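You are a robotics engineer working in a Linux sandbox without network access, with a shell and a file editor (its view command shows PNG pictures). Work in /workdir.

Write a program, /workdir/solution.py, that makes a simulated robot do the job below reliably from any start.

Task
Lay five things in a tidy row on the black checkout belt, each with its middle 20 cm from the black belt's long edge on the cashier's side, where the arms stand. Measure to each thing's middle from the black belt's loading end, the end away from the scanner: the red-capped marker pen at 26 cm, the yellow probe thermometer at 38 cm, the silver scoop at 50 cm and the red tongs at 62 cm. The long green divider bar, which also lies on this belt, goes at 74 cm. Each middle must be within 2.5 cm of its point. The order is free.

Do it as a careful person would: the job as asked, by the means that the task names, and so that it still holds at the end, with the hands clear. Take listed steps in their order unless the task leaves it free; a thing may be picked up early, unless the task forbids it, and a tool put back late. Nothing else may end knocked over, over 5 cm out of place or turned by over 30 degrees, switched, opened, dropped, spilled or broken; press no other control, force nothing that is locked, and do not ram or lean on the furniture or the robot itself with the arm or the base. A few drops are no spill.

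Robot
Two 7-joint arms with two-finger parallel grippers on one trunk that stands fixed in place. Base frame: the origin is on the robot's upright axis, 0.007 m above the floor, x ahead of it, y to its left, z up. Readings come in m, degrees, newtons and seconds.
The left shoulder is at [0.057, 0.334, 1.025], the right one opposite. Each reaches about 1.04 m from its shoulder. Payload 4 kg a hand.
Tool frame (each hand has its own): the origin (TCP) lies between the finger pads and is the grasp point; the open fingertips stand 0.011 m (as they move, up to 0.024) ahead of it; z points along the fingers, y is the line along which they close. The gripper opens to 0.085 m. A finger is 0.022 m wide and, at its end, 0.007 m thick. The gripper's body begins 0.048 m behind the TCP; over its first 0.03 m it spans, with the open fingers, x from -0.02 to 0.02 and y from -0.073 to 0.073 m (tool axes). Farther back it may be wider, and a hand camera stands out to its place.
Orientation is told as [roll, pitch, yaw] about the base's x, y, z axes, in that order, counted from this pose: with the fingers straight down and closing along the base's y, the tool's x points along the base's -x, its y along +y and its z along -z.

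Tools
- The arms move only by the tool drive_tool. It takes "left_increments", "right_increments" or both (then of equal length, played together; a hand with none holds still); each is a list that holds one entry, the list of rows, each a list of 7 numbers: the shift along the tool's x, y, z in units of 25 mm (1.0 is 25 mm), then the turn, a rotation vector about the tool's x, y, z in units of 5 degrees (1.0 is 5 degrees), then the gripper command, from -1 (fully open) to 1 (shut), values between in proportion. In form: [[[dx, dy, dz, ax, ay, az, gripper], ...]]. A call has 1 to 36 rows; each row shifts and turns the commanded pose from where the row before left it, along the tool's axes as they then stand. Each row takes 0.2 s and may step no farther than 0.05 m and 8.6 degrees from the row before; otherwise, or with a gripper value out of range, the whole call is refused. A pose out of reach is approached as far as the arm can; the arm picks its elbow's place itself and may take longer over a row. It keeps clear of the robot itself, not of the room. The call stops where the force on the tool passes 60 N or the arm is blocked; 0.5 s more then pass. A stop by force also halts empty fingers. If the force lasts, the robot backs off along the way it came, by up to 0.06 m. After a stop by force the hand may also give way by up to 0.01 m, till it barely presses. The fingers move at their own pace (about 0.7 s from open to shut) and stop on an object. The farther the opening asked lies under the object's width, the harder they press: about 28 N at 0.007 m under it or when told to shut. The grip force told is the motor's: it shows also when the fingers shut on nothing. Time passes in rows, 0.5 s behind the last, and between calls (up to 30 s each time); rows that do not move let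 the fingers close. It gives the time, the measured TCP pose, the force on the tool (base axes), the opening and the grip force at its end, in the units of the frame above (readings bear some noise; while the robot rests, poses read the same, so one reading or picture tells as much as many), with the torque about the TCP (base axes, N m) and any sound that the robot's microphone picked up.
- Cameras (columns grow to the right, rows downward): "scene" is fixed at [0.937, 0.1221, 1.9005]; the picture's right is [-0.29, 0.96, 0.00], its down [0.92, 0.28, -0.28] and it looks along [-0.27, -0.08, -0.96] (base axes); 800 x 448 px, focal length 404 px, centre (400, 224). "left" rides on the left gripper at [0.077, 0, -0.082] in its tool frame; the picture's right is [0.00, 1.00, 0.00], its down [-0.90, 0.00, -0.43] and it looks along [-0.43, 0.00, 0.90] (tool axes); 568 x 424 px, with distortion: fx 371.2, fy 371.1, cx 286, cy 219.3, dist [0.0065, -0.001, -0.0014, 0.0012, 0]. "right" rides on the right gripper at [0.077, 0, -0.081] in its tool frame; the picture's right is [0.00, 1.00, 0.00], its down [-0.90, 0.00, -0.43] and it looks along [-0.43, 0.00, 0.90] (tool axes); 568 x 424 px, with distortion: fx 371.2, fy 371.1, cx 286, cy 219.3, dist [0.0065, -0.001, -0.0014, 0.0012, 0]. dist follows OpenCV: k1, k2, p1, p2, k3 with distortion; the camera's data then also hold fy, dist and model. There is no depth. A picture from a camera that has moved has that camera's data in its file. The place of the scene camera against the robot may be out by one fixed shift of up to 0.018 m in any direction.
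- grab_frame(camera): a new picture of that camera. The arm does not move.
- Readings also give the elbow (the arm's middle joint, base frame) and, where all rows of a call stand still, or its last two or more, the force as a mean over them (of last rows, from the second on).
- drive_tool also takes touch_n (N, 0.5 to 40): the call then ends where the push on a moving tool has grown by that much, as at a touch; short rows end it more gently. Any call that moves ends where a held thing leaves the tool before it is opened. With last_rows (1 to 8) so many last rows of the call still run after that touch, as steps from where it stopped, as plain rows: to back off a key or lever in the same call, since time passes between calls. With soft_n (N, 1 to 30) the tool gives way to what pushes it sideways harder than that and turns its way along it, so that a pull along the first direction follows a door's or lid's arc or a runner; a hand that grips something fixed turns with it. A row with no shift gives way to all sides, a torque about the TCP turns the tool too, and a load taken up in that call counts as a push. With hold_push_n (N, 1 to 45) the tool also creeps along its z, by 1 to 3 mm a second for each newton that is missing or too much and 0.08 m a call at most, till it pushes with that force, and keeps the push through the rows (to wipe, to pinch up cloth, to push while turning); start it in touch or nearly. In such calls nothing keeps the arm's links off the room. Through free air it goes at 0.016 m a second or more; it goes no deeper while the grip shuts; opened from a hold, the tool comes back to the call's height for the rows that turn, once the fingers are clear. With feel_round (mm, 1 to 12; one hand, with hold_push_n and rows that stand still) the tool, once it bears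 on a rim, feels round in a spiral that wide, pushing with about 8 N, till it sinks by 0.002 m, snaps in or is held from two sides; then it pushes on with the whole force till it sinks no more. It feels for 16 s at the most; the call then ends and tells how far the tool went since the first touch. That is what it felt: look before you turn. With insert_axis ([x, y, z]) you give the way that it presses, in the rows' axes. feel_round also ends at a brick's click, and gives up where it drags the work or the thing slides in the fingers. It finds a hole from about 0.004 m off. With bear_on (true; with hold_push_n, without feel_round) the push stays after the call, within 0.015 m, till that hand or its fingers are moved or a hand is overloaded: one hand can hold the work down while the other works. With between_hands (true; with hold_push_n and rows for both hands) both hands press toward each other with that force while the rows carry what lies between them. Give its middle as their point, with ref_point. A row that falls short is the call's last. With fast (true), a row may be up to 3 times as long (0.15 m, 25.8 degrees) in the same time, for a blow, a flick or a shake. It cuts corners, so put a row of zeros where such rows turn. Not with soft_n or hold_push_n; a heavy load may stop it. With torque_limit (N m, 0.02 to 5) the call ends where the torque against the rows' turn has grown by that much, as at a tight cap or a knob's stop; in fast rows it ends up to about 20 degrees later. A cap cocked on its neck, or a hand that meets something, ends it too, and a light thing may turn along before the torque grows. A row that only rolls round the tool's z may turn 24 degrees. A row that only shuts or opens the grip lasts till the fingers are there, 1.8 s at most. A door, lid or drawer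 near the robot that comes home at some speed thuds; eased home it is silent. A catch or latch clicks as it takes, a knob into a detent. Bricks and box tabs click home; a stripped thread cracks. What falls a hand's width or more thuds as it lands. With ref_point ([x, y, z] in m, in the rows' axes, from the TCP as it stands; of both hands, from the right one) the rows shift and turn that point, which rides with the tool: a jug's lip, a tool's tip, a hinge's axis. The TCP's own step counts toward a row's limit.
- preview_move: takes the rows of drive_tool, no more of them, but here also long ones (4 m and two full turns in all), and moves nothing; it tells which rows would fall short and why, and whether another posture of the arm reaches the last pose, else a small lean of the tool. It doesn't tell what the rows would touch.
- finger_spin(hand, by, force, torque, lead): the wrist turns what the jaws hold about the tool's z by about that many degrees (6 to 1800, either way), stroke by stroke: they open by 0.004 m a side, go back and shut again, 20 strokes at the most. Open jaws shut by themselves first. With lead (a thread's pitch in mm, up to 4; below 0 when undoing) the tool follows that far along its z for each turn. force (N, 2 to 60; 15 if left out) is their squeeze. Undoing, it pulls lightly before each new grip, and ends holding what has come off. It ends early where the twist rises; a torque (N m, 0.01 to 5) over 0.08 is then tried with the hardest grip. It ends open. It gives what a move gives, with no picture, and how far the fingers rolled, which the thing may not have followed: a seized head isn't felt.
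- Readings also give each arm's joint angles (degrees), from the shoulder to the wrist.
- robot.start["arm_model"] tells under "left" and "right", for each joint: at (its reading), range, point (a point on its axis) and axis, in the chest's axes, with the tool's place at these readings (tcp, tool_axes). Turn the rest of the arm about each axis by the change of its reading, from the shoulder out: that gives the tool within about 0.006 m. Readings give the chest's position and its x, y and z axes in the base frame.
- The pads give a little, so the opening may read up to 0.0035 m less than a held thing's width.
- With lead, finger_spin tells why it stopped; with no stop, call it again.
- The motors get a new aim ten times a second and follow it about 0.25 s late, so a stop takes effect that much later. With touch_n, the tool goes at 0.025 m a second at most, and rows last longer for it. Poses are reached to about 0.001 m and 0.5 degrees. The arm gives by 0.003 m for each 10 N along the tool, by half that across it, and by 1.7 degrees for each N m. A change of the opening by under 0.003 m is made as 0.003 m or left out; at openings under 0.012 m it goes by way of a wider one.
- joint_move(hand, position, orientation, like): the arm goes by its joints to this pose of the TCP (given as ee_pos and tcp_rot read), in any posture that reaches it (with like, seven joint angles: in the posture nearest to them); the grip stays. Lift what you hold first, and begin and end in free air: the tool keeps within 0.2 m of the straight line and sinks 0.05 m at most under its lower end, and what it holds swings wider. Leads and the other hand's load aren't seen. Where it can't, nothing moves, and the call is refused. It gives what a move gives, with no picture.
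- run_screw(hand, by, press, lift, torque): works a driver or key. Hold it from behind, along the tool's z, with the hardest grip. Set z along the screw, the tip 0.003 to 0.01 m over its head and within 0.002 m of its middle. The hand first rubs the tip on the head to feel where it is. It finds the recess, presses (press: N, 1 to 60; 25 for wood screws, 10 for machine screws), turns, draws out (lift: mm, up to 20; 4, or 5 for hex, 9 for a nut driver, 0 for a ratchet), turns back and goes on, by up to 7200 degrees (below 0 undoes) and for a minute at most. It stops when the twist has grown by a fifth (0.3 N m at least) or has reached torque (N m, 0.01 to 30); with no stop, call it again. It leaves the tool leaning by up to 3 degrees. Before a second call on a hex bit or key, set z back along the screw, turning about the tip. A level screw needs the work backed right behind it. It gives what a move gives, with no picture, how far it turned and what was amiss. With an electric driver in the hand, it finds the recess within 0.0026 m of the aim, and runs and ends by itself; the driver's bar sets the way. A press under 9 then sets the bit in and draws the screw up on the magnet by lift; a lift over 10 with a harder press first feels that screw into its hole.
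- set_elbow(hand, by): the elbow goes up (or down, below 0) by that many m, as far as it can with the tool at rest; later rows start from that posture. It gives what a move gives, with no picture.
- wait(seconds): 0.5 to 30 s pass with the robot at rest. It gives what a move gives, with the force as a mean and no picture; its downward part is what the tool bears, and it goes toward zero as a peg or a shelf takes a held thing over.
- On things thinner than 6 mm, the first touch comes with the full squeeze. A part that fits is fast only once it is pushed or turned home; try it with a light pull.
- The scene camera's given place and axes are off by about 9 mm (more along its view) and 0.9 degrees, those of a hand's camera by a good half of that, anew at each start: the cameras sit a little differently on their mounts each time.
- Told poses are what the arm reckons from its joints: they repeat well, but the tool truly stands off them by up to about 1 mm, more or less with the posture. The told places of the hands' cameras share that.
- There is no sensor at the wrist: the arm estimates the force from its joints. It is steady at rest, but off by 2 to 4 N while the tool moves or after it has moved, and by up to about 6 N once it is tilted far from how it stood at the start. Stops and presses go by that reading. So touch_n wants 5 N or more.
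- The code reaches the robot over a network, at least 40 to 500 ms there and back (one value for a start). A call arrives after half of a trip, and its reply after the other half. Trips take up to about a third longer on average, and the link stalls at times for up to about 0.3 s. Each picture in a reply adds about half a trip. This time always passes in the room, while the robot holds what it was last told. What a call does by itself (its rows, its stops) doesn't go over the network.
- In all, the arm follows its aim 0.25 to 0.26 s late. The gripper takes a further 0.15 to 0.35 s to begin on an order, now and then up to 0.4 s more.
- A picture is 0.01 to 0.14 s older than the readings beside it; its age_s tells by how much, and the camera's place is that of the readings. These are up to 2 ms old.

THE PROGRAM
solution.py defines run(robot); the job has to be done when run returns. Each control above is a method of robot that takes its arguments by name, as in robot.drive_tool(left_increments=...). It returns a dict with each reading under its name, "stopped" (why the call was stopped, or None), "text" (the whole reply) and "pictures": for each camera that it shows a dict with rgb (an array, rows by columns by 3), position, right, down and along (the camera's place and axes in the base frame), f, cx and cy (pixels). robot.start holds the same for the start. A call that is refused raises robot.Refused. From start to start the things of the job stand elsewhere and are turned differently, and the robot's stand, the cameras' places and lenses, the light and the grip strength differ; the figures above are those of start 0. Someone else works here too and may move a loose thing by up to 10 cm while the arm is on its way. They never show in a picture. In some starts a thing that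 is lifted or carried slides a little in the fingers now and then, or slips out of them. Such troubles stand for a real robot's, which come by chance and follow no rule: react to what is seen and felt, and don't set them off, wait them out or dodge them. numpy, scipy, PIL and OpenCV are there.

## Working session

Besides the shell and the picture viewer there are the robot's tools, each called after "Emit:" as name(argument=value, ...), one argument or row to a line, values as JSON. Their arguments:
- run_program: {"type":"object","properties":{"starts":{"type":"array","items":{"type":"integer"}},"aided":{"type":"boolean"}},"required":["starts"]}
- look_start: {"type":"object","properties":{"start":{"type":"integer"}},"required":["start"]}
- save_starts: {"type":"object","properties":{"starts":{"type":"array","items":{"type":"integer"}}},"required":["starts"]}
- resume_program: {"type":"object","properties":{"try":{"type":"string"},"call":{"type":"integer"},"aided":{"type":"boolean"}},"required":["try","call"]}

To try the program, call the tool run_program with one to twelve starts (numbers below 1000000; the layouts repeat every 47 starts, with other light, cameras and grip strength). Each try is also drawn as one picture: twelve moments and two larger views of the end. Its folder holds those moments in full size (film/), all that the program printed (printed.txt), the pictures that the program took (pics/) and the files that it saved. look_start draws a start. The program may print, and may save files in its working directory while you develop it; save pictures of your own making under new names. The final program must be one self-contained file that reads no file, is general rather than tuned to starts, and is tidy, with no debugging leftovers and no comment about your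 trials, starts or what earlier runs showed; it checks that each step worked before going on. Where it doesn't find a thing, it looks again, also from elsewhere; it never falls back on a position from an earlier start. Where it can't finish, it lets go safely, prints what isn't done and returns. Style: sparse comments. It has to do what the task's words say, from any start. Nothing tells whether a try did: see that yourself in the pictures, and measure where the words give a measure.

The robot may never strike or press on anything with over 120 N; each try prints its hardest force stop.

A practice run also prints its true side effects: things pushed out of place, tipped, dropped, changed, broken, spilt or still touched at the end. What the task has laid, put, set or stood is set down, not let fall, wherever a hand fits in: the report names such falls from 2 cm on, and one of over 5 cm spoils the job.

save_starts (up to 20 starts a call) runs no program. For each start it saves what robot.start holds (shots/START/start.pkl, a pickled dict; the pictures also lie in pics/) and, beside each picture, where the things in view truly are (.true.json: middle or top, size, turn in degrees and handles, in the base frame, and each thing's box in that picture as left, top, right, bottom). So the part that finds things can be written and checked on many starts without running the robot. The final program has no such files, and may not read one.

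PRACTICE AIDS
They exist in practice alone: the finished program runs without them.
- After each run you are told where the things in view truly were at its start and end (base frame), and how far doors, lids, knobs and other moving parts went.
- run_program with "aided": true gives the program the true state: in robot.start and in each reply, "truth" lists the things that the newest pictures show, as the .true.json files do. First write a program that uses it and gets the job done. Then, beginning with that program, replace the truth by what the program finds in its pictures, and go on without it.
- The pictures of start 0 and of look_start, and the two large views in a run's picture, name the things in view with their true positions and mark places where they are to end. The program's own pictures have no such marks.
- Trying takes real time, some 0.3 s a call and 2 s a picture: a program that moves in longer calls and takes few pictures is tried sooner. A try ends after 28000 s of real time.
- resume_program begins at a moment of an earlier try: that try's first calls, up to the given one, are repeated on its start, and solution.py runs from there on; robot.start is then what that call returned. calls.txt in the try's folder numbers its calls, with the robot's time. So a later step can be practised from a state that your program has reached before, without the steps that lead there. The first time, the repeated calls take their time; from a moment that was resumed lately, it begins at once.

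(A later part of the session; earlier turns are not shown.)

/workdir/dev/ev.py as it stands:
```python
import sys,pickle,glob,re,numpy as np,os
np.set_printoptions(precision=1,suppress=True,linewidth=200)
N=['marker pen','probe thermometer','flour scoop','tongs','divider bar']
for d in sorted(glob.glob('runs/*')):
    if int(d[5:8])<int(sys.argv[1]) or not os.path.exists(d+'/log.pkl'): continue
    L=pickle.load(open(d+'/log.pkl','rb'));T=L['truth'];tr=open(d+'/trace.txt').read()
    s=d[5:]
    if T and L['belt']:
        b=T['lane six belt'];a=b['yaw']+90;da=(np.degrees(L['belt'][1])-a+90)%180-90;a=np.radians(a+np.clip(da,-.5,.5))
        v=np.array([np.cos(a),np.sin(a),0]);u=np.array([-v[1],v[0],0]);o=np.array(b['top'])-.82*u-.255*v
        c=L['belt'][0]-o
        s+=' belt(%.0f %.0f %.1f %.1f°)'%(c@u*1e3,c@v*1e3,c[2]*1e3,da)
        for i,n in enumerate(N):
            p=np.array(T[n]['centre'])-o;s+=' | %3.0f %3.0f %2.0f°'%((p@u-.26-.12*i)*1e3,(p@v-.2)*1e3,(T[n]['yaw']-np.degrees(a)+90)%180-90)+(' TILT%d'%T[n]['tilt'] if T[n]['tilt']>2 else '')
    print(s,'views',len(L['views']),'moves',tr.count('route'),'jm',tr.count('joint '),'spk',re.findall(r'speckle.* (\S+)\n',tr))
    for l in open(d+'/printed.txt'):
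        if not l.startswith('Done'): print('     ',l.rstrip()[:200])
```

```bash
cd /workdir; python3 dev/ev.py 8
```

```text
008_start1 belt(-0 0 -0.3 0.5°) |  -1  -1  0° |   0   2 -0° |  -1  -2  0° |  -7  -1 -0° |   0  -2 -0° views 22 moves 5 jm 2 spk ['0.0000', '0.0000', '0.0901']
      solution.py:778: RuntimeWarning: invalid value encountered in arccos
        cost = 2 * arm.strain(point, axes) + (np.arccos(-sight[2]) / 0.3) ** 2 + (turn / 20) ** 2 \
009_start17 belt(-1 1 -1.3 0.2°) |  -2   0 -0° |  -1   4  1° |  -2  -1  1° |  -8   2 -0° |   0   2 -0° views 23 moves 5 jm 2 spk ['0.0000', '0.0000', '0.1139']
009_start20 belt(-3 -1 -0.2 0.4°) |  -6  -1 -0° |  -3   1 -0° |  -5  -4 -0° | -10  -6 -1° |  -3  -0 -0° views 24 moves 5 jm 2 spk ['0.0000', '0.0000', '0.0888']
009_start26 belt(0 -1 -0.5 -0.2°) |  -2  -1  0° |   1  -1  0° |  -4  -3 -1° TILT21 |  -6  -5 -1° |   1   1  0° views 29 moves 7 jm 2 spk ['0.0000', '0.0000', '0.0974']
      Trying again: the scoop slipped from the fingers.
      Trying again: the scoop slipped from the fingers.
009_start27 belt(1 1 -1.4 -0.6°) |  -1   2 -0° |   1   5 -0° |   2   0  0° |  -6  -6 -2° |   1  -2 -0° views 28 moves 6 jm 2 spk ['0.0000', '0.0000', '0.1020']
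009_start34 belt(-0 507 -0.2 -0.3°) |   2  -2  0° |   1   1 -1° |   1   1  0° |  -6  -1 -2° |   1  -2  0° views 27 moves 5 jm 2 spk ['0.0690', '0.0467', '0.0949']
009_start35 belt(1 0 -1.0 -0.3°) |  -1  -1  0° |   1   5  0° |  -0  -1  0° |  -7  -2 -1° |  -0   0 -1° views 24 moves 5 jm 2 spk ['0.0000', '0.0000', '0.0968']
009_start39 belt(2 1 -0.7 0.3°) |   0  -2  1° |   2   3 -0° |   1  -1  1° |  -6  -2 -0° |   1   7 -0° views 24 moves 5 jm 2 spk ['0.0000', '0.0000', '0.1138']
009_start41 belt(0 -1 -1.5 0.0°) |  -1   1  1° |   0   4 -0° |   2   3  2° |  -7  -1 -1° |   1   2  1° views 25 moves 5 jm 2 spk ['0.0000', '0.0000', '0.1124']
009_start43 belt(1 1 -0.3 0.3°) |   1  -1 -0° |   2   3 -0° |   1  -3 -0° |  -7  -1 -2° |   1  -0 -0° views 23 moves 5 jm 2 spk ['0.0000', '0.0000', '0.0871']
009_start44 belt(0 1 -0.2 0.5°) |  -0   1  0° |   1   6  0° |   3  -2  0° |  -6  -2 -0° |   1   3  0° views 30 moves 7 jm 2 spk ['0.0000', '0.0000', '0.0564']
      Trying again: the marker pen slipped from the fingers.
      Trying again: the probe thermometer slipped from the fingers.
009_start5 belt(-1 -0 -0.6 0.4°) |  -1  -0  1° |  -0   4  1° |  -2  -1 -0° |  -9  -0 -1° |  -0  -1  1° views 24 moves 5 jm 2 spk ['0.0000', '0.0000', '0.1070']
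009_start6 belt(1 -1 -0.5 0.3°) |  -1   0  1° |  -0   4  1° |  -1  -3 -0° |  -6  -3 -0° |   1  -1 -0° views 25 moves 5 jm 2 spk ['0.0000', '0.0000', '0.0631']
```

```bash
cd /workdir && ls && ls runs && cat build.sh && wc -l src/*.py
```

```text
build.sh
dev
pics
runs
shots
solution.py
src
start0
003_start34
004_start20
006_start0
007_start0
008_start1
009_start17
009_start20
009_start26
009_start27
009_start34
009_start35
009_start39
009_start41
009_start43
009_start44
009_start5
009_start6
#!/bin/bash
cd /workdir; cat src/[a-h]_*.py > dev/core.py; cp dev/core.py solution.py
[ "$1" = clean ] || cat src/z_debug.py >> solution.py
python3 -c "import solution"
   91 src/a_head.py
  107 src/b_things.py
  130 src/c_view.py
   81 src/d_match.py
  103 src/e_belt.py
  117 src/f_arm.py
   94 src/g_plan.py
  436 src/h_job.py
   58 src/z_debug.py
 1217 total
```

```bash
cd /workdir && cat src/a_head.py src/b_things.py src/c_view.py src/d_match.py
```

```text
"""Lays five things in a row on the checkout belt.

The scene camera gives the belt's rough course. The hand cameras, calibrated on their own
finger pads, find its edge, its loading end and the things; a touch gives its height.
"""
import contextlib
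import functools
import itertools
from dataclasses import dataclass, replace

import cv2
import numpy as np
from scipy.ndimage import map_coordinates, uniform_filter1d
from scipy.optimize import minimize
from scipy.spatial import ConvexHull, KDTree
from scipy.spatial.transform import Rotation

UP = np.array([0.0, 0.0, 1.0])
FINGERS_DOWN = np.diag([-1.0, 1.0, -1.0])
FULL_OPEN = 0.085
PAD_HALF = 0.011
PAD_LENGTH = 0.0375

BELT_WIDTH = 0.51
BELT_LENGTH = 1.64
RAIL_HEIGHT = 0.021
GUARD_HEIGHT = 0.038
BYSTANDER_HEIGHT = 0.09
COUNTER_HEIGHT = 0.885  # only to aim the first looks
ROW_FROM_EDGE = 0.20


class Trouble(Exception):
    """A step did not work."""


# ---------------------------------------------------------------- geometry

def heading(yaw):
    return np.array([np.cos(yaw), np.sin(yaw), 0.0])


def yaw_of(direction):
    return np.arctan2(direction[1], direction[0])


def wrap(angle, period=2 * np.pi):
    return (angle + period / 2) % period - period / 2


def about_up(yaw):
    return np.column_stack([heading(yaw), heading(yaw + np.pi / 2), UP])


def attitude(yaw, tilt):
    """Tool axes with the fingers leaning out along yaw and the camera on top."""
    z = heading(yaw) * np.sin(tilt) - UP * np.cos(tilt)
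    x = heading(yaw) * np.cos(tilt) + UP * np.sin(tilt)
    return np.column_stack([x, np.cross(z, x), z])


def tip_ahead(opening):
    """How far the fingertips, which swing on links, stand ahead of the TCP."""
    return np.sqrt(0.0575 ** 2 - (opening / 2 - 0.0057) ** 2) - 0.033


def lattice(xs, ys, zs):
    return np.array(list(itertools.product(xs, ys, zs)), float)


def ring(x, radius, z, span=180):
    turn = np.radians(np.linspace(-span, span, 13))
    return np.column_stack([np.full(13, x), radius * np.sin(turn), z - radius * np.cos(turn)])


def rod(z, *stations):
    return np.vstack([ring(x, radius, z) for x, radius in stations])


def finger_blocks(opening):
    """Convex blocks, in the tool frame, that enclose the pads and their links."""
    inner, tip = opening / 2, tip_ahead(opening)
    pad = lattice([-PAD_HALF, PAD_HALF], [inner, inner + 0.007], [tip, tip - PAD_LENGTH])
    back = np.vstack([lattice([-0.007, 0.007], [inner + 0.004, inner + 0.014], [tip - 0.006]),
                      lattice([-0.007, 0.007], [inner + 0.004, inner + 0.015], [tip - 0.040])])
    link = np.vstack([lattice([-0.012, 0.012], [inner + 0.002, inner + 0.016], [tip - 0.040]),
                      lattice([-0.018, 0.018], [inner + 0.002, inner + 0.030], [tip - 0.047]),
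                      lattice([-0.020, 0.020], [0.008, 0.064 + 0.2 * inner], [-0.060])])
    return [block * [1, side, 1] for side in (1, -1) for block in (pad, back, link)]


# ---------------------------------------------------------------- the things

@dataclass(frozen=True)
class Hold:
    """A place to grip, `at` this far from the middle along the thing."""
    at: float
    width: float
    squeezed: float
    tip_height: float
    cost: float


class Kind:
    """A thing's convex, coloured parts: x along it from its middle, z up from the belt."""

    def __init__(self, name, station, parts, holds, middle=0.0):
        self.name, self.station, self.parts, self.holds = name, station, parts, holds
        self.middle = np.array([0.0, middle, 0.0])
        self.colours = sorted({colour for colour, _ in parts})
        corners = np.vstack([points for _, points in parts])
        self.length, self.height = np.ptp(corners[:, 0]), corners[:, 2].max()
        self.skin = np.vstack([self.top_of(points) for _, points in parts])

    @staticmethod
    def top_of(points):
        low, high = points.min(axis=0), points.max(axis=0)
        grid = lattice(*(np.linspace(low[i], high[i], int((high[i] - low[i]) / gap) + 2)
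                         for i, gap in enumerate((0.006, 0.004))), [high[2]])
        sides = ConvexHull(points[:, :2]).equations
        return grid[(grid[:, :2] @ sides[:, :2].T + sides[:, 2]).max(axis=1) < 0.001]


def tongs_piece(side, *stations):
    return np.vstack([lattice([x], side * (0.0197 - 0.1125 * x) + np.array([-half, half]),
                              [0.015 - rise, 0.015 + rise]) for x, half, rise in stations])


KINDS = [
    Kind("marker pen", 0.26,
         [("red", rod(0.009, (0.021, 0.009), (0.0675, 0.0085))),
          ("pale", rod(0.009, (-0.059, 0.008), (0.019, 0.008))),
          ("red", rod(0.009, (-0.0675, 0.008), (-0.059, 0.008)))],
         [Hold(at, 0.017, 0.017, 0.002, 25 * abs(at)) for at in (0.0, -0.015, -0.03, -0.045)]
         + [Hold(0.038, 0.021, 0.019, 0.002, 1.5)]),
    Kind("probe thermometer", 0.38,
         [("yellow", lattice([-0.105, 0.010], [-0.0185, 0.0185], [0.002, 0.020])),
          ("pale", rod(0.010, (0.012, 0.002), (0.105, 0.002)))],
         [Hold(at, 0.038, 0.038, 0.003, 25 * abs(at + 0.04)) for at in (-0.04, -0.025, -0.01, -0.055)]),
    Kind("scoop", 0.50,
         [("pale", np.vstack([ring(x, radius, 0.0375, span) for x, radius, span in (
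             (0.021, 0.0345, 94), (-0.045, 0.0372, 88), (-0.085, 0.0375, 66), (-0.102, 0.0375, 38),
             (-0.1095, 0.0375, 14))])),
          ("pale", rod(0.025, (0.023, 0.007), (0.095, 0.0105), (0.105, 0.008), (0.1095, 0.003)))],
         [Hold(at, 0.075, 0.075, tip, 20 * abs(at + 0.01) + extra) for at in (-0.01, 0.005, -0.025, -0.04)
          for tip, extra in ((0.014, 0.0), (0.023, 0.5))] + [Hold(0.05, 0.02, 0.019, 0.010, 4.0)]),
    Kind("tongs", 0.62,
         [("red", rod(0.015, (0.113, 0.006), (0.121, 0.009), (0.1345, 0.005)))]
         + [(colour, tongs_piece(side, *stations)) for side in (1, -1) for colour, stations in (
             ("red", [(0.100, 0.003, 0.008), (-0.032, 0.003, 0.008)]),
             ("pale", [(-0.034, 0.0022, 0.006), (-0.076, 0.0022, 0.006)]),
             ("red", [(-0.078, 0.0025, 0.007), (-0.108, 0.003, 0.015), (-0.1345, 0.002, 0.005)]))],
         [Hold(at, 0.048 - 0.225 * at, 0.013, 0.003, 20 * abs(at - 0.01))
          for at in (0.01, 0.03, -0.01, 0.05, -0.03)], middle=-0.0075),
    Kind("divider bar", 0.74,
         [("green", lattice([-0.18, 0.18], [-0.0165, 0.0165], [0.002, 0.034]))],
         [Hold(at, 0.034, 0.034, tip, 40 * abs(at) + extra) for at in (0.0, -0.02, 0.02, -0.04, 0.04)
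          for tip, extra in ((0.005, 0.0), (0.014, 0.6))]),
]


@dataclass(frozen=True)
class Lie:
    """How a thing lies: the point of the belt under its middle, and its turn."""
    point: np.ndarray
    yaw: float

    def place(self, local):
        return self.point + local @ about_up(self.yaw).T


@dataclass(frozen=True)
class Belt:
    """`corner` lies on the near edge; `outward` is the yaw across, away from the robot."""
    corner: np.ndarray
    outward: float
    run: int = 1  # 1 where the belt runs to the robot's left, -1 to its right
    row: float = ROW_FROM_EDGE

    @property
    def height(self):
        return self.corner[2]

    @property
    def axes(self):
        return np.array([self.run * heading(self.outward + np.pi / 2), heading(self.outward), UP])

    def point(self, along, across, up=0.0):
        return self.corner + np.stack(np.broadcast_arrays(along, across, up), axis=-1) @ self.axes

    def measure(self, points):
        return (points - self.corner) @ self.axes.T

    def margin(self, points):
        along, across, _ = np.moveaxis(self.measure(points), -1, 0)
        return np.minimum.reduce([along, BELT_LENGTH - along, across, BELT_WIDTH - across])


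# ---------------------------------------------------------------- pictures

def ramp(value, low, high):
    return np.clip((value - low) / (high - low), 0, 1).astype(np.float32)


def blur(image, sigma):
    return cv2.GaussianBlur(image, (0, 0), sigma)


def fill_hull(image, pixels, value):
    hull = cv2.convexHull(np.round(np.clip(pixels, -4000, 4000) * 16).astype(np.int32))
    cv2.fillConvexPoly(image, hull, value, cv2.LINE_8, 4)


def without_print(mask):
    """Closes the lettering, displays and glare within coloured patches."""
    solid = np.zeros_like(mask)
    outlines, _ = cv2.findContours((mask > 0.5).astype(np.uint8), cv2.RETR_EXTERNAL,
                                   cv2.CHAIN_APPROX_SIMPLE)
    for outline in outlines:
        fill_hull(solid, outline[:, 0], 1.0)
    return np.maximum(mask, cv2.erode(solid, np.ones((3, 3))))


class View:
    """A picture with its camera; `seen` is 0 where the own fingers hide the room."""

    def __init__(self, picture):
        self.rgb = picture["rgb"].astype(np.float32)
        self.origin = np.array(picture["position"], float)
        self.axes = np.column_stack([picture["right"], picture["down"], picture["along"]])
        self.focal = np.array([picture["f"], picture.get("fy", picture["f"])])
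        self.centre = np.array([picture["cx"], picture["cy"]])
        self.dist = picture.get("dist", np.zeros(5))
        self.shade = np.log(self.rgb.mean(axis=2) + 10)
        self.seen = np.ones_like(self.shade)
        self.masks = {}

    def lens(self, local):
        depth = np.maximum(local[..., 2], 1e-3)
        x, y = np.clip(local[..., 0] / depth, -3, 3), np.clip(local[..., 1] / depth, -3, 3)
        k1, k2, p1, p2, k3 = self.dist
        r = x * x + y * y
        gain = 1 + r * (k1 + r * (k2 + r * k3))
        bent = [x * gain + 2 * p1 * x * y + p2 * (r + 2 * x * x),
                y * gain + p1 * (r + 2 * y * y) + 2 * p2 * x * y]
        return self.centre + self.focal * np.stack(bent, axis=-1)

    def pixels(self, points):
        return self.lens((points - self.origin) @ self.axes).astype(np.float32)

    def sample(self, image, grid):
        return cv2.remap(image, self.pixels(grid), None, cv2.INTER_LINEAR)

    def cast(self, points, height):
        """Where the rays through these points meet a level plane."""
        rays = points - self.origin
        return self.origin + rays * ((height - self.origin[2]) / np.minimum(rays[..., 2:], -1e-6))

    def hide(self, blocks):
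        for block in blocks:
            fill_hull(self.seen, self.pixels(block), 0.0)
        self.seen = cv2.erode(self.seen, np.ones((7, 7)))

    def sort_colours(self, belt):
        """Soft masks of the things' colours, with the belt as the neutral grey."""
        rows, columns = np.indices(self.shade.shape)
        flat = (np.dstack([columns, rows]) - self.centre) / self.focal
        rays = np.dstack([flat, np.ones(rows.shape)]) @ self.axes.T
        inside = belt.margin(self.cast(self.origin + rays, belt.height + RAIL_HEIGHT))
        usable = self.seen * (inside > 0.002)
        if usable.sum() < 1000:
            raise Trouble("the belt is not in the picture")
        grey = np.median(self.rgb[usable > 0], axis=0)
        r, g, b = np.moveaxis(blur(self.rgb, 0.7) / grey, 2, 0)
        top = np.maximum(np.maximum(r, g), b) + 0.2
        red = ramp((r - np.maximum(g, b)) / top, 0.12, 0.30) * ramp((r - 2 * g + b) / top, -0.1, 0.1)
        yellow = ramp((np.minimum(r, g) - b) / top, 0.13, 0.26) * (1 - red)
        green = ramp((g - r) / top, 0.12, 0.26) * ramp((g - b) / top, -0.02, 0.05)
        blue = ramp((b - r) / top, 0.2, 0.35) * ramp((b - g) / top, 0.05, 0.15)
        yellow, green, blue = (without_print(mask * usable) for mask in (yellow, green, blue))
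        coloured = np.maximum.reduce([red, yellow, green, blue])
        pale = ramp(np.minimum(np.minimum(r, g), b), 1.3, 1.65) * (1 - coloured)
        self.masks = dict(red=red * usable, yellow=yellow * usable, green=green * usable,
                          blue=blue * usable, pale=pale * usable, usable=usable,
                          bare=usable * (1 - coloured - pale))


def pad_outline(opening):
    """Points on the outline of the pads' bright flanks, their inward normals, and
    whether the gripper itself (always darker) lies outside them."""
    inner, outer, tip = opening / 2 + 0.00165, opening / 2 + 0.00675, tip_ahead(opening)
    lengthwise = np.linspace(tip - PAD_LENGTH + 0.003, tip - 0.002, 12)
    crosswise = np.linspace(inner + 0.001, outer - 0.001, 8)
    sides = [([inner], lengthwise, [0, 1, 0], 1), ([outer], lengthwise, [0, -1, 0], 0),
             (crosswise, [tip], [0, 0, -2], 0), (crosswise[::2], [tip - PAD_LENGTH], [0, 0, 1], 0)]
    half = np.array([[*point, *normal, dark] for ys, zs, normal, dark in sides
                     for point in lattice([PAD_HALF], ys, zs)])
    both = np.vstack([half, half * [1, -1, 1, 1, -1, 1, 1]])
    return both[:, :3], both[:, 3:6], both[:, 6] > 0


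def fit_mount(shots, place, axes):
    """The hand camera's true place and axes in the tool frame, from (view, opening) pairs."""
    outlines = [pad_outline(opening) for _, opening in shots]
    shades = [blur(view.shade, 1.2) for view, _ in shots]

    def rolled(degrees):
        return axes @ about_up(np.radians(degrees))

    def contrast(shifts_mm, roll, gap):
        total = 0
        for (view, _), shade, (points, normals, dark) in zip(shots, shades, outlines):
            local = points - place - np.atleast_2d(shifts_mm)[:, None] / 1000
            pixels = view.lens(np.stack([local + gap * normals, local - gap * normals]) @ rolled(roll))
            inside, outside = map_coordinates(shade, [pixels[..., 1], pixels[..., 0]], order=1,
                                              mode="nearest")
            step = np.where(dark, inside - outside, np.abs(inside - outside))
            total = total + np.tanh(step / 0.4).mean(axis=1)
        return total / len(shots)

    shifts = lattice(range(-15, 16), range(-13, 14), range(-20, 21, 2))
    rough = shifts[contrast(shifts, 0, 0.001).argmax()]
    best = minimize(lambda x: 0.004 * x[3] ** 2 - contrast(x[:3], x[3], 0.0004)[0], [*rough, 0],
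                    method="Nelder-Mead",
                    options=dict(initial_simplex=[*rough, 0] + 0.8 * np.eye(5, 4), xatol=0.02))
    return place + best.x[:3] / 1000, rolled(best.x[3]), -best.fun


# ---------------------------------------------------------------- finding the things

@dataclass(frozen=True)
class Match:
    lie: Lie
    score: float
    visible: float

    @property
    def sure(self):
        return self.score > 0.75 and self.visible > 0.85


def match(view, kind, guess, turns, window, cell):
    """Slides and turns the thing's silhouette, as this camera sees it, over the colour masks."""
    level = guess.point[2] + kind.height / 2
    frame = about_up(guess.yaw)
    shapes = [[(colour, (view.cast(Lie(guess.point, guess.yaw + turn).place(points), level)
                         - guess.point) @ frame[:, :2] / cell) for colour, points in kind.parts]
              for turn in turns]
    rim = max(2, round(0.006 / cell))
    span = np.abs(np.vstack([outline for shape in shapes for _, outline in shape])).max(axis=0)
    half, slide = np.ceil(span).astype(int) + rim + 2, round(window / cell)
    xs, ys = np.meshgrid(*(np.arange(-n - slide, n + slide + 1) * cell for n in half))
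    grid = guess.place(np.dstack([xs, ys, np.full(xs.shape, kind.height / 2)]))
    usable = view.sample(view.masks["usable"], grid)
    footprint = 0.4 * cell * view.focal[0] / (view.origin[2] - level)
    masks = {colour: blur(view.sample(blur(view.masks[colour], footprint), grid), 1.2) * usable
             for colour in kind.colours}
    moves = np.arange(-slide, slide + 1) * cell
    distance = np.hypot(*np.meshgrid(moves, moves))

    def overlap(image, pattern):
        return np.maximum(cv2.matchTemplate(image, pattern, cv2.TM_CCORR), 0)

    best, best_rank = None, -np.inf
    for turn, shape in zip(turns, shapes):
        agreement = weights = in_view = area = 0
        for colour, mask in masks.items():
            fine = np.zeros((2 * half[::-1] + 1) * 3, np.float32)
            for part_colour, outline in shape:
                if part_colour == colour:
                    fill_hull(fine, (outline + half) * 3 + 1, 1.0)
            pattern = cv2.resize(fine, tuple(2 * half + 1), interpolation=cv2.INTER_AREA)
            around = cv2.dilate(np.ceil(pattern), np.ones((2 * rim + 1, 2 * rim + 1)))
            pattern = blur(pattern, 1.2)
            expected = overlap(usable, pattern ** 2)
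            likeness = 2 * overlap(mask, pattern) / (expected + overlap(mask ** 2, around) + 1)
            agreement = agreement + np.sqrt(expected) * likeness
            weights = weights + np.sqrt(expected)
            in_view, area = in_view + expected, area + (pattern ** 2).sum()
        score, visible = agreement / (weights + 1e-3), in_view / area
        rank = score * visible ** 0.15 - 0.004 * distance / window - 0.002 * abs(wrap(turn))
        row, column = np.unravel_index(rank.argmax(), rank.shape)
        if rank[row, column] > best_rank:
            lie = Lie(guess.place(np.array([moves[column], moves[row], 0])), wrap(guess.yaw + turn))
            best, best_rank = Match(lie, score[row, column], visible[row, column]), rank[row, column]
    return best


def refine(view, kind, guess):
    for _ in range(4):
        found = match(view, kind, guess, np.radians([-5, -2.5, 0, 2.5, 5]), 0.02, 0.002)
        settled = np.linalg.norm(found.lie.point - guess.point) < 0.015 and \
            abs(wrap(found.lie.yaw - guess.yaw)) < np.radians(4)
        guess = found.lie
        if settled:
            break
    return match(view, kind, guess, np.radians(np.arange(-2, 2.1, 0.5)), 0.004, 0.0008)


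def search(view, kind, belt):
    """The best match anywhere in the picture, or None."""
    if any(view.masks[colour].sum() < 20 for colour in kind.colours if colour != "pale"):
        return None
    middle = view.cast(view.origin + view.axes[:, 2], belt.height)
    window = min(0.9 * np.linalg.norm(middle - view.origin), 0.9)
    rough = match(view, kind, Lie(middle, belt.outward), np.radians(np.arange(0, 360, 6)), window, 0.005)
    return refine(view, kind, rough.lie) if rough.score > 0.35 else None
```

```bash
cd /workdir && cat src/e_belt.py src/f_arm.py src/g_plan.py
```

```text
# ---------------------------------------------------------------- finding the belt

def rough_belt(views):
    """The belt's course: a dark band of its width between two bright rails."""
    cell, size = 0.005, 1.6
    xs, ys = np.meshgrid(*[np.arange(-size, size, cell)] * 2)
    grid = np.dstack([xs, ys, np.full(xs.shape, COUNTER_HEIGHT + RAIL_HEIGHT)])
    points, dark = [], []
    for view in views:
        seen = view.sample(view.seen, grid) > 0.99
        shade = (view.sample(blur(view.shade, 1.5), grid)[seen] * 45).astype(np.uint8)
        limit, _ = cv2.threshold(shade, 0, 255, cv2.THRESH_OTSU)
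        points.append(grid[seen])
        dark.append(np.where(shade <= limit, 1.0, -1.0))
    points, dark = np.vstack(points), np.concatenate(dark)
    rail = 8
    band = np.concatenate([[-4] * rail, [1] * round(BELT_WIDTH / cell), [-4] * rail])
    best = (0, None)
    for yaw in np.radians(np.arange(-120, 120.1, 1.0)):
        index = np.round(points @ heading(yaw) / cell).astype(int)
        profile = np.bincount(index[index >= 0], dark[index >= 0], 2 * len(band))
        scores = np.correlate(profile, band)
        if scores.max() > best[0]:
            corner = heading(yaw) * (scores.argmax() + rail) * cell + UP * COUNTER_HEIGHT
            best = (scores.max(), Belt(corner, yaw))
    return best[1] if best[0] * cell ** 2 > 0.15 else None


def rail_points(view, grid, rail_mm):
    """Per row of a millimetre grid that runs off the belt, where its bright rail begins."""
    shade, seen = view.sample(blur(view.shade, 0.8), grid), view.sample(view.seen, grid)

    def mean(image, first, last):
        smooth = uniform_filter1d(image, last - first + 1, axis=1, mode="constant")
        return np.roll(smooth, -(first + last) // 2, axis=1)

    on_belt = mean(shade, -24, -4)
    lasting = np.minimum(mean(shade, 2, rail_mm), mean(shade, rail_mm - 10, rail_mm)) - on_belt
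    fit = (lasting > 0.3) & (mean(seen, -24, rail_mm) > 0.99)
    fit[:, :24] = fit[:, -rail_mm:] = False
    if not fit.any():
        return np.zeros((0, 3))
    step = fit * (mean(shade, 1, 3) - mean(shade, -3, -1) - (on_belt - np.percentile(on_belt[fit], 30)))
    rows = np.flatnonzero(step.max(axis=1) > 0.15)
    return grid[rows, step.argmax(axis=1)[rows]]


def fit_line(points, normal_yaw, play):
    """The line through most of the points: its normal's yaw and the points on it."""
    best = np.zeros(len(points), bool)
    for yaw in normal_yaw + np.radians(np.arange(-play, play + 0.01, 0.2)):
        offsets = points @ heading(yaw)
        near = np.abs(offsets[:, None] - offsets) < 0.005
        if len(points) and near.sum(axis=1).max() > best.sum():
            best = near[near.sum(axis=1).argmax()]
    if best.sum() < 20:
        return normal_yaw, points[:0]
    direction = np.linalg.svd(points[best] - points[best].mean(axis=0), full_matrices=False)[2][0]
    return normal_yaw + wrap(yaw_of(direction) + np.pi / 2 - normal_yaw, np.pi), points[best]


def near_edge_points(view, belt, reach):
    foot = belt.measure(view.origin)[0]
    across, along = np.meshgrid(np.arange(reach + 0.024, -reach - 0.034, -0.001),
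                                np.arange(foot - 0.35, foot + 0.35, 0.004))
    points = rail_points(view, belt.point(along, across, RAIL_HEIGHT), 34)
    return fit_line(points, belt.outward, 5)[1]


def with_near_edge(belt, points):
    if len(points) < 40:
        raise Trouble("the belt's long edge was not found")
    middle = points.mean(axis=0)
    direction = np.linalg.svd(points - middle, full_matrices=False)[2][0]
    outward = belt.outward + wrap(yaw_of(direction) + np.pi / 2 - belt.outward, np.pi)
    shift = (middle - belt.corner) @ heading(outward)
    return replace(belt, corner=belt.corner + shift * heading(outward), outward=outward)


def end_station(view, belt):
    """How far along the belt this picture shows it to begin, or None."""
    foot = belt.measure(view.origin)[0]
    along, across = np.meshgrid(np.arange(foot + 0.25, foot - 0.6, -0.001),
                                np.arange(0.02, BELT_WIDTH - 0.02, 0.004))
    points = rail_points(view, belt.point(along, across, RAIL_HEIGHT), 60)
    points = belt.measure(fit_line(points, belt.outward + np.pi / 2, 2)[1])
    if len(points) < 38:
        return None
    station = points[np.argsort(points[:, 1])[:60], 0].mean()
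    strip = belt.point(station - 0.04, across[:, :1], RAIL_HEIGHT)
    return station if len(points) > 0.6 * view.sample(view.seen, strip).sum() else None


def speckle(view, belt, along, across):
    """The share of a patch that shows the floor's dark chips; steel and belt have none."""
    grid = belt.point(*np.meshgrid(np.arange(*along, 0.001), np.arange(*across, 0.001)), RAIL_HEIGHT)
    shade = view.sample(blur(view.shade, 0.7), grid)
    seen = cv2.erode(view.sample(view.seen, grid), np.ones((9, 9))) > 0.99
    pits = np.minimum(*(cv2.morphologyEx(shade, cv2.MORPH_BLACKHAT, np.ones(size))
                        for size in ((1, 9), (9, 1))))
    return (pits[seen] > 0.1).sum() / max(seen.sum(), 500)


# ---------------------------------------------------------------- an arm

class Arm:
    POSTURE = [0.0, 15.0, 0.0, 75.0, 0.0, 65.0, 0.0]
    NEAREST, FARTHEST = 0.27, 0.728

    def __init__(self, robot, side):
        self.robot, self.side, self.reading = robot, side, robot.start
        model = robot.start["arm_model"][side]
        joints = np.array(model["point"])
        self.shoulder = robot.start["chest position"] + \
            np.array([*joints[0, :2], joints[1, 2]]) @ np.array(robot.start["chest axes"])
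        self.hand_length = np.linalg.norm(model["tcp"] - joints[5])
        self.aim, self.aim_axes, self.asked = self.point, self.axes, FULL_OPEN
        view = View(robot.start["pictures"][side])
        self.told_mount = ((view.origin - self.point) @ self.axes, self.axes.T @ view.axes)
        self.mount = self.told_mount
        self.shots = []
        self.parked = False

    def read(self, name):
        return self.reading[f"{self.side}_{name}"]

    @property
    def point(self):
        return np.array(self.read("ee_pos"), float)

    @property
    def axes(self):
        return Rotation.from_euler("xyz", self.read("tcp_rot"), degrees=True).as_matrix() @ FINGERS_DOWN

    @property
    def opening(self):
        return self.read("gripper_width")

    def stretch(self, point, axes):
        return np.linalg.norm(point - self.hand_length * axes[:, 2] - self.shoulder)

    def strain(self, point, axes):
        """0 for a comfortable pose, infinite for one out of reach."""
        stretch = self.stretch(point, axes)
        if not self.NEAREST < stretch < self.FARTHEST:
            return np.inf
        return (max(0, stretch - 0.68) / 0.03) ** 2 + (max(0, 0.40 - stretch) / 0.07) ** 2

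    def is_at(self, point, axes, within=0.006):
        turn = Rotation.from_matrix(self.axes.T @ axes).magnitude()
        return np.linalg.norm(self.point - point) < within and turn < np.radians(2.5)

    def drive(self, rows, **options):
        rows = [[*map(float, row[:6]), float(np.clip(1 - 2 * row[6] / FULL_OPEN, -1, 1))] for row in rows]
        for first in range(0, len(rows), 36):
            part = {f"{self.side}_increments": [rows[first:first + 36]]}
            self.reading = self.robot.drive_tool(**part, **options)
            if self.reading["stopped"]:
                break
        return self.reading["stopped"]

    def move(self, point, axes=None, opening=None, step=0.04, **options):
        """Goes in a straight line; tells whether the tool got there unhindered."""
        axes = self.aim_axes if axes is None else axes
        self.asked = self.asked if opening is None else opening
        self.parked = False
        shift, turn = point - self.aim, Rotation.from_matrix(self.aim_axes.T @ axes).as_rotvec()
        count = int(max(np.linalg.norm(shift) / step, np.linalg.norm(turn) / np.radians(7))) + 1
        shares = np.ones(count) if options else np.array([0.5] + [1] * (count - 1) + [0.4, 0.1, 0])
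        shares = shares / shares.sum()
        rows = [[*(shift * share) @ self.aim_axes @ Rotation.from_rotvec(turn * done).as_matrix() / 0.025,
                 *np.degrees(turn * share) / 5, self.asked]
                for share, done in zip(shares, np.cumsum(shares) - shares)]
        arrived = not self.drive(rows, **options) and self.is_at(point, axes)
        if arrived:
            self.aim = point + 0.25 * (self.point - point)
            error = Rotation.from_matrix(axes.T @ self.axes).as_rotvec()
            self.aim_axes = axes @ Rotation.from_rotvec(0.25 * error).as_matrix()
        else:
            self.aim, self.aim_axes = self.point, self.axes
        return arrived

    def swing(self, point, axes):
        """Goes through free air by the joints, into an elbow-up posture."""
        angles = Rotation.from_matrix(axes @ FINGERS_DOWN).as_euler("xyz", degrees=True)
        try:
            self.reading = self.robot.joint_move(hand=self.side, position=point.tolist(),
                                                 orientation=angles.tolist(), like=self.POSTURE)
        except self.robot.Refused:
            return False
        self.aim, self.aim_axes, self.parked = self.point, self.axes, False
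        return self.is_at(point, axes)

    def set_fingers(self, *openings):
        self.asked = openings[-1]
        if self.drive([[0] * 6 + [opening] for opening in (*openings, self.asked)]):
            self.aim, self.aim_axes = self.point, self.axes

    def rise(self, height):
        """Straight up, drawing in only where the reach demands it."""
        if self.point[2] > height - 0.005:
            return
        point = np.array([*self.aim[:2], height])
        while self.stretch(point, self.aim_axes) > self.FARTHEST:
            point = point + 0.003 * heading(yaw_of(self.shoulder - point))
        self.move(point, step=0.025)

    def view(self):
        view = View(self.robot.grab_frame(camera=self.side)["pictures"][self.side])
        if len(self.shots) < 3 and self.opening > 0.08:
            self.shots.append((view, self.opening))
            place, axes, contrast = fit_mount(self.shots, *self.told_mount)
            if contrast > 0.25:
                self.mount = (place, axes)
        view.origin = view.origin + self.axes @ (self.mount[0] - self.told_mount[0])
        view.axes = view.axes @ self.told_mount[1].T @ self.mount[1]
        view.hide([self.point + block @ self.axes.T for block in finger_blocks(self.opening)])
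        return view


# ---------------------------------------------------------------- choosing a grip

CARRY_HEIGHT = 0.03
HOVER_HEIGHT = 0.052
TRAVEL_HEIGHT = 0.14


@functools.cache
def gripper_shadow(tilt, opening):
    """Bounding planes of all that the hand sweeps on its way straight down, about its TCP."""
    palm = lattice([-0.02, 0.02], [-0.04, 0.04], [-0.048, -0.078])
    wrist = rod(0.0, (-0.078, 0.038), (-0.30, 0.05))[:, ::-1]
    camera = lattice([0.03, 0.1], [-0.025, 0.025], [-0.07, -0.12])
    blocks = [block @ attitude(0, tilt).T for block in (*finger_blocks(opening), palm, wrist, camera)]
    return [np.unique(ConvexHull(np.vstack([block, block + 0.2 * UP])).equations.round(6), axis=0)
            for block in blocks]


@dataclass(frozen=True)
class Grip:
    arm: Arm
    hold: Hold
    tilt: float
    reverse: bool
    play: float = 0.0
    aside: float = 0.0

    @property
    def opening(self):
        return min(self.hold.width + 2 * self.play, FULL_OPEN)

    def pose(self, lie, lift=0.0):
        axes = attitude(lie.yaw + np.pi * self.reverse, self.tilt)
        tip = tip_ahead(self.hold.squeezed)
        height = self.hold.tip_height + PAD_HALF * np.sin(self.tilt) + 0.008 * np.cos(self.tilt)
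        contact = lie.place(np.array([self.hold.at, self.aside, height + lift]))
        return contact - (tip - 0.008) * axes[:, 2], axes

    def hover(self, lie):
        return self.pose(lie, max(HOVER_HEIGHT - self.hold.tip_height, CARRY_HEIGHT))

    def clearance(self, lie, points):
        local = (points - self.pose(lie)[0]) @ about_up(lie.yaw + np.pi * self.reverse)
        local = local[(np.abs(local[:, 1]) < 0.1) & (np.abs(local[:, 0] + 0.08) < 0.2)]
        return min((local @ planes[:, :3].T + planes[:, 3]).max(axis=1).min(initial=1.0)
                   for planes in gripper_shadow(self.tilt, self.opening))


def reachable_grips(arms, kind, source, target, outward):
    """(cost, grip) for each grip that reaches both places, cheapest first."""
    found = []
    for reverse in (False, True):
        if max(abs(wrap(lie.yaw + np.pi * reverse - outward)) for lie in (source, target)) > 1.9:
            continue
        for arm, hold, degrees in itertools.product(arms, kind.holds, range(0, 70, 5)):
            grip = Grip(arm, hold, np.radians(degrees), reverse)
            strain = arm.strain(*grip.hover(source))
            if strain < np.inf and (strain := strain + arm.strain(*grip.hover(target))) < np.inf:
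                found.append((strain + hold.cost + ((degrees - 25) / 22) ** 2, grip))
    return sorted(found, key=lambda entry: entry[0])


def best_grip(grips, kind, source, target, obstacles):
    """The (cost, grip) that also keeps the hand clear of everything at both places."""
    best = (np.inf, None)
    for base, plain in grips:
        if base >= best[0]:
            break
        for play, aside in ((0.010, 0), (0.006, 0), (0.006, 0.002), (0.006, -0.002), (0.0035, 0),
                            (0.0035, 0.001), (0.0035, -0.001)):
            grip = replace(plain, play=play, aside=aside)
            cost = base + 150 * (0.010 - play) + 300 * abs(aside)
            if cost >= best[0] or grip.clearance(source, source.place(kind.skin)) < 0.0015:
                continue
            room = min(grip.clearance(lie, obstacles) for lie in (source, target))
            cost += 6 * max(0, 1 - room / 0.007) ** 2
            if room > -0.003 and cost < best[0]:
                best = (cost, grip)
    return best


def height_in_way(kind, lies, obstacles, gap):
    """The top of the tallest obstacle within `gap` of the thing in any of these places."""
    outline = np.vstack([lie.place(kind.skin)[:, :2] for lie in lies])
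    distance, _ = KDTree(outline).query(obstacles[:, :2], distance_upper_bound=gap)
    return (obstacles[distance < gap, 2] - lies[0].point[2]).max(initial=0.0)


def between(first, last):
    count = int(np.linalg.norm(last.point - first.point) / 0.012 + abs(wrap(last.yaw - first.yaw)) / 0.08)
    return [Lie(first.point + share * (last.point - first.point),
                first.yaw + share * wrap(last.yaw - first.yaw)) for share in np.linspace(0, 1, count + 2)]
```

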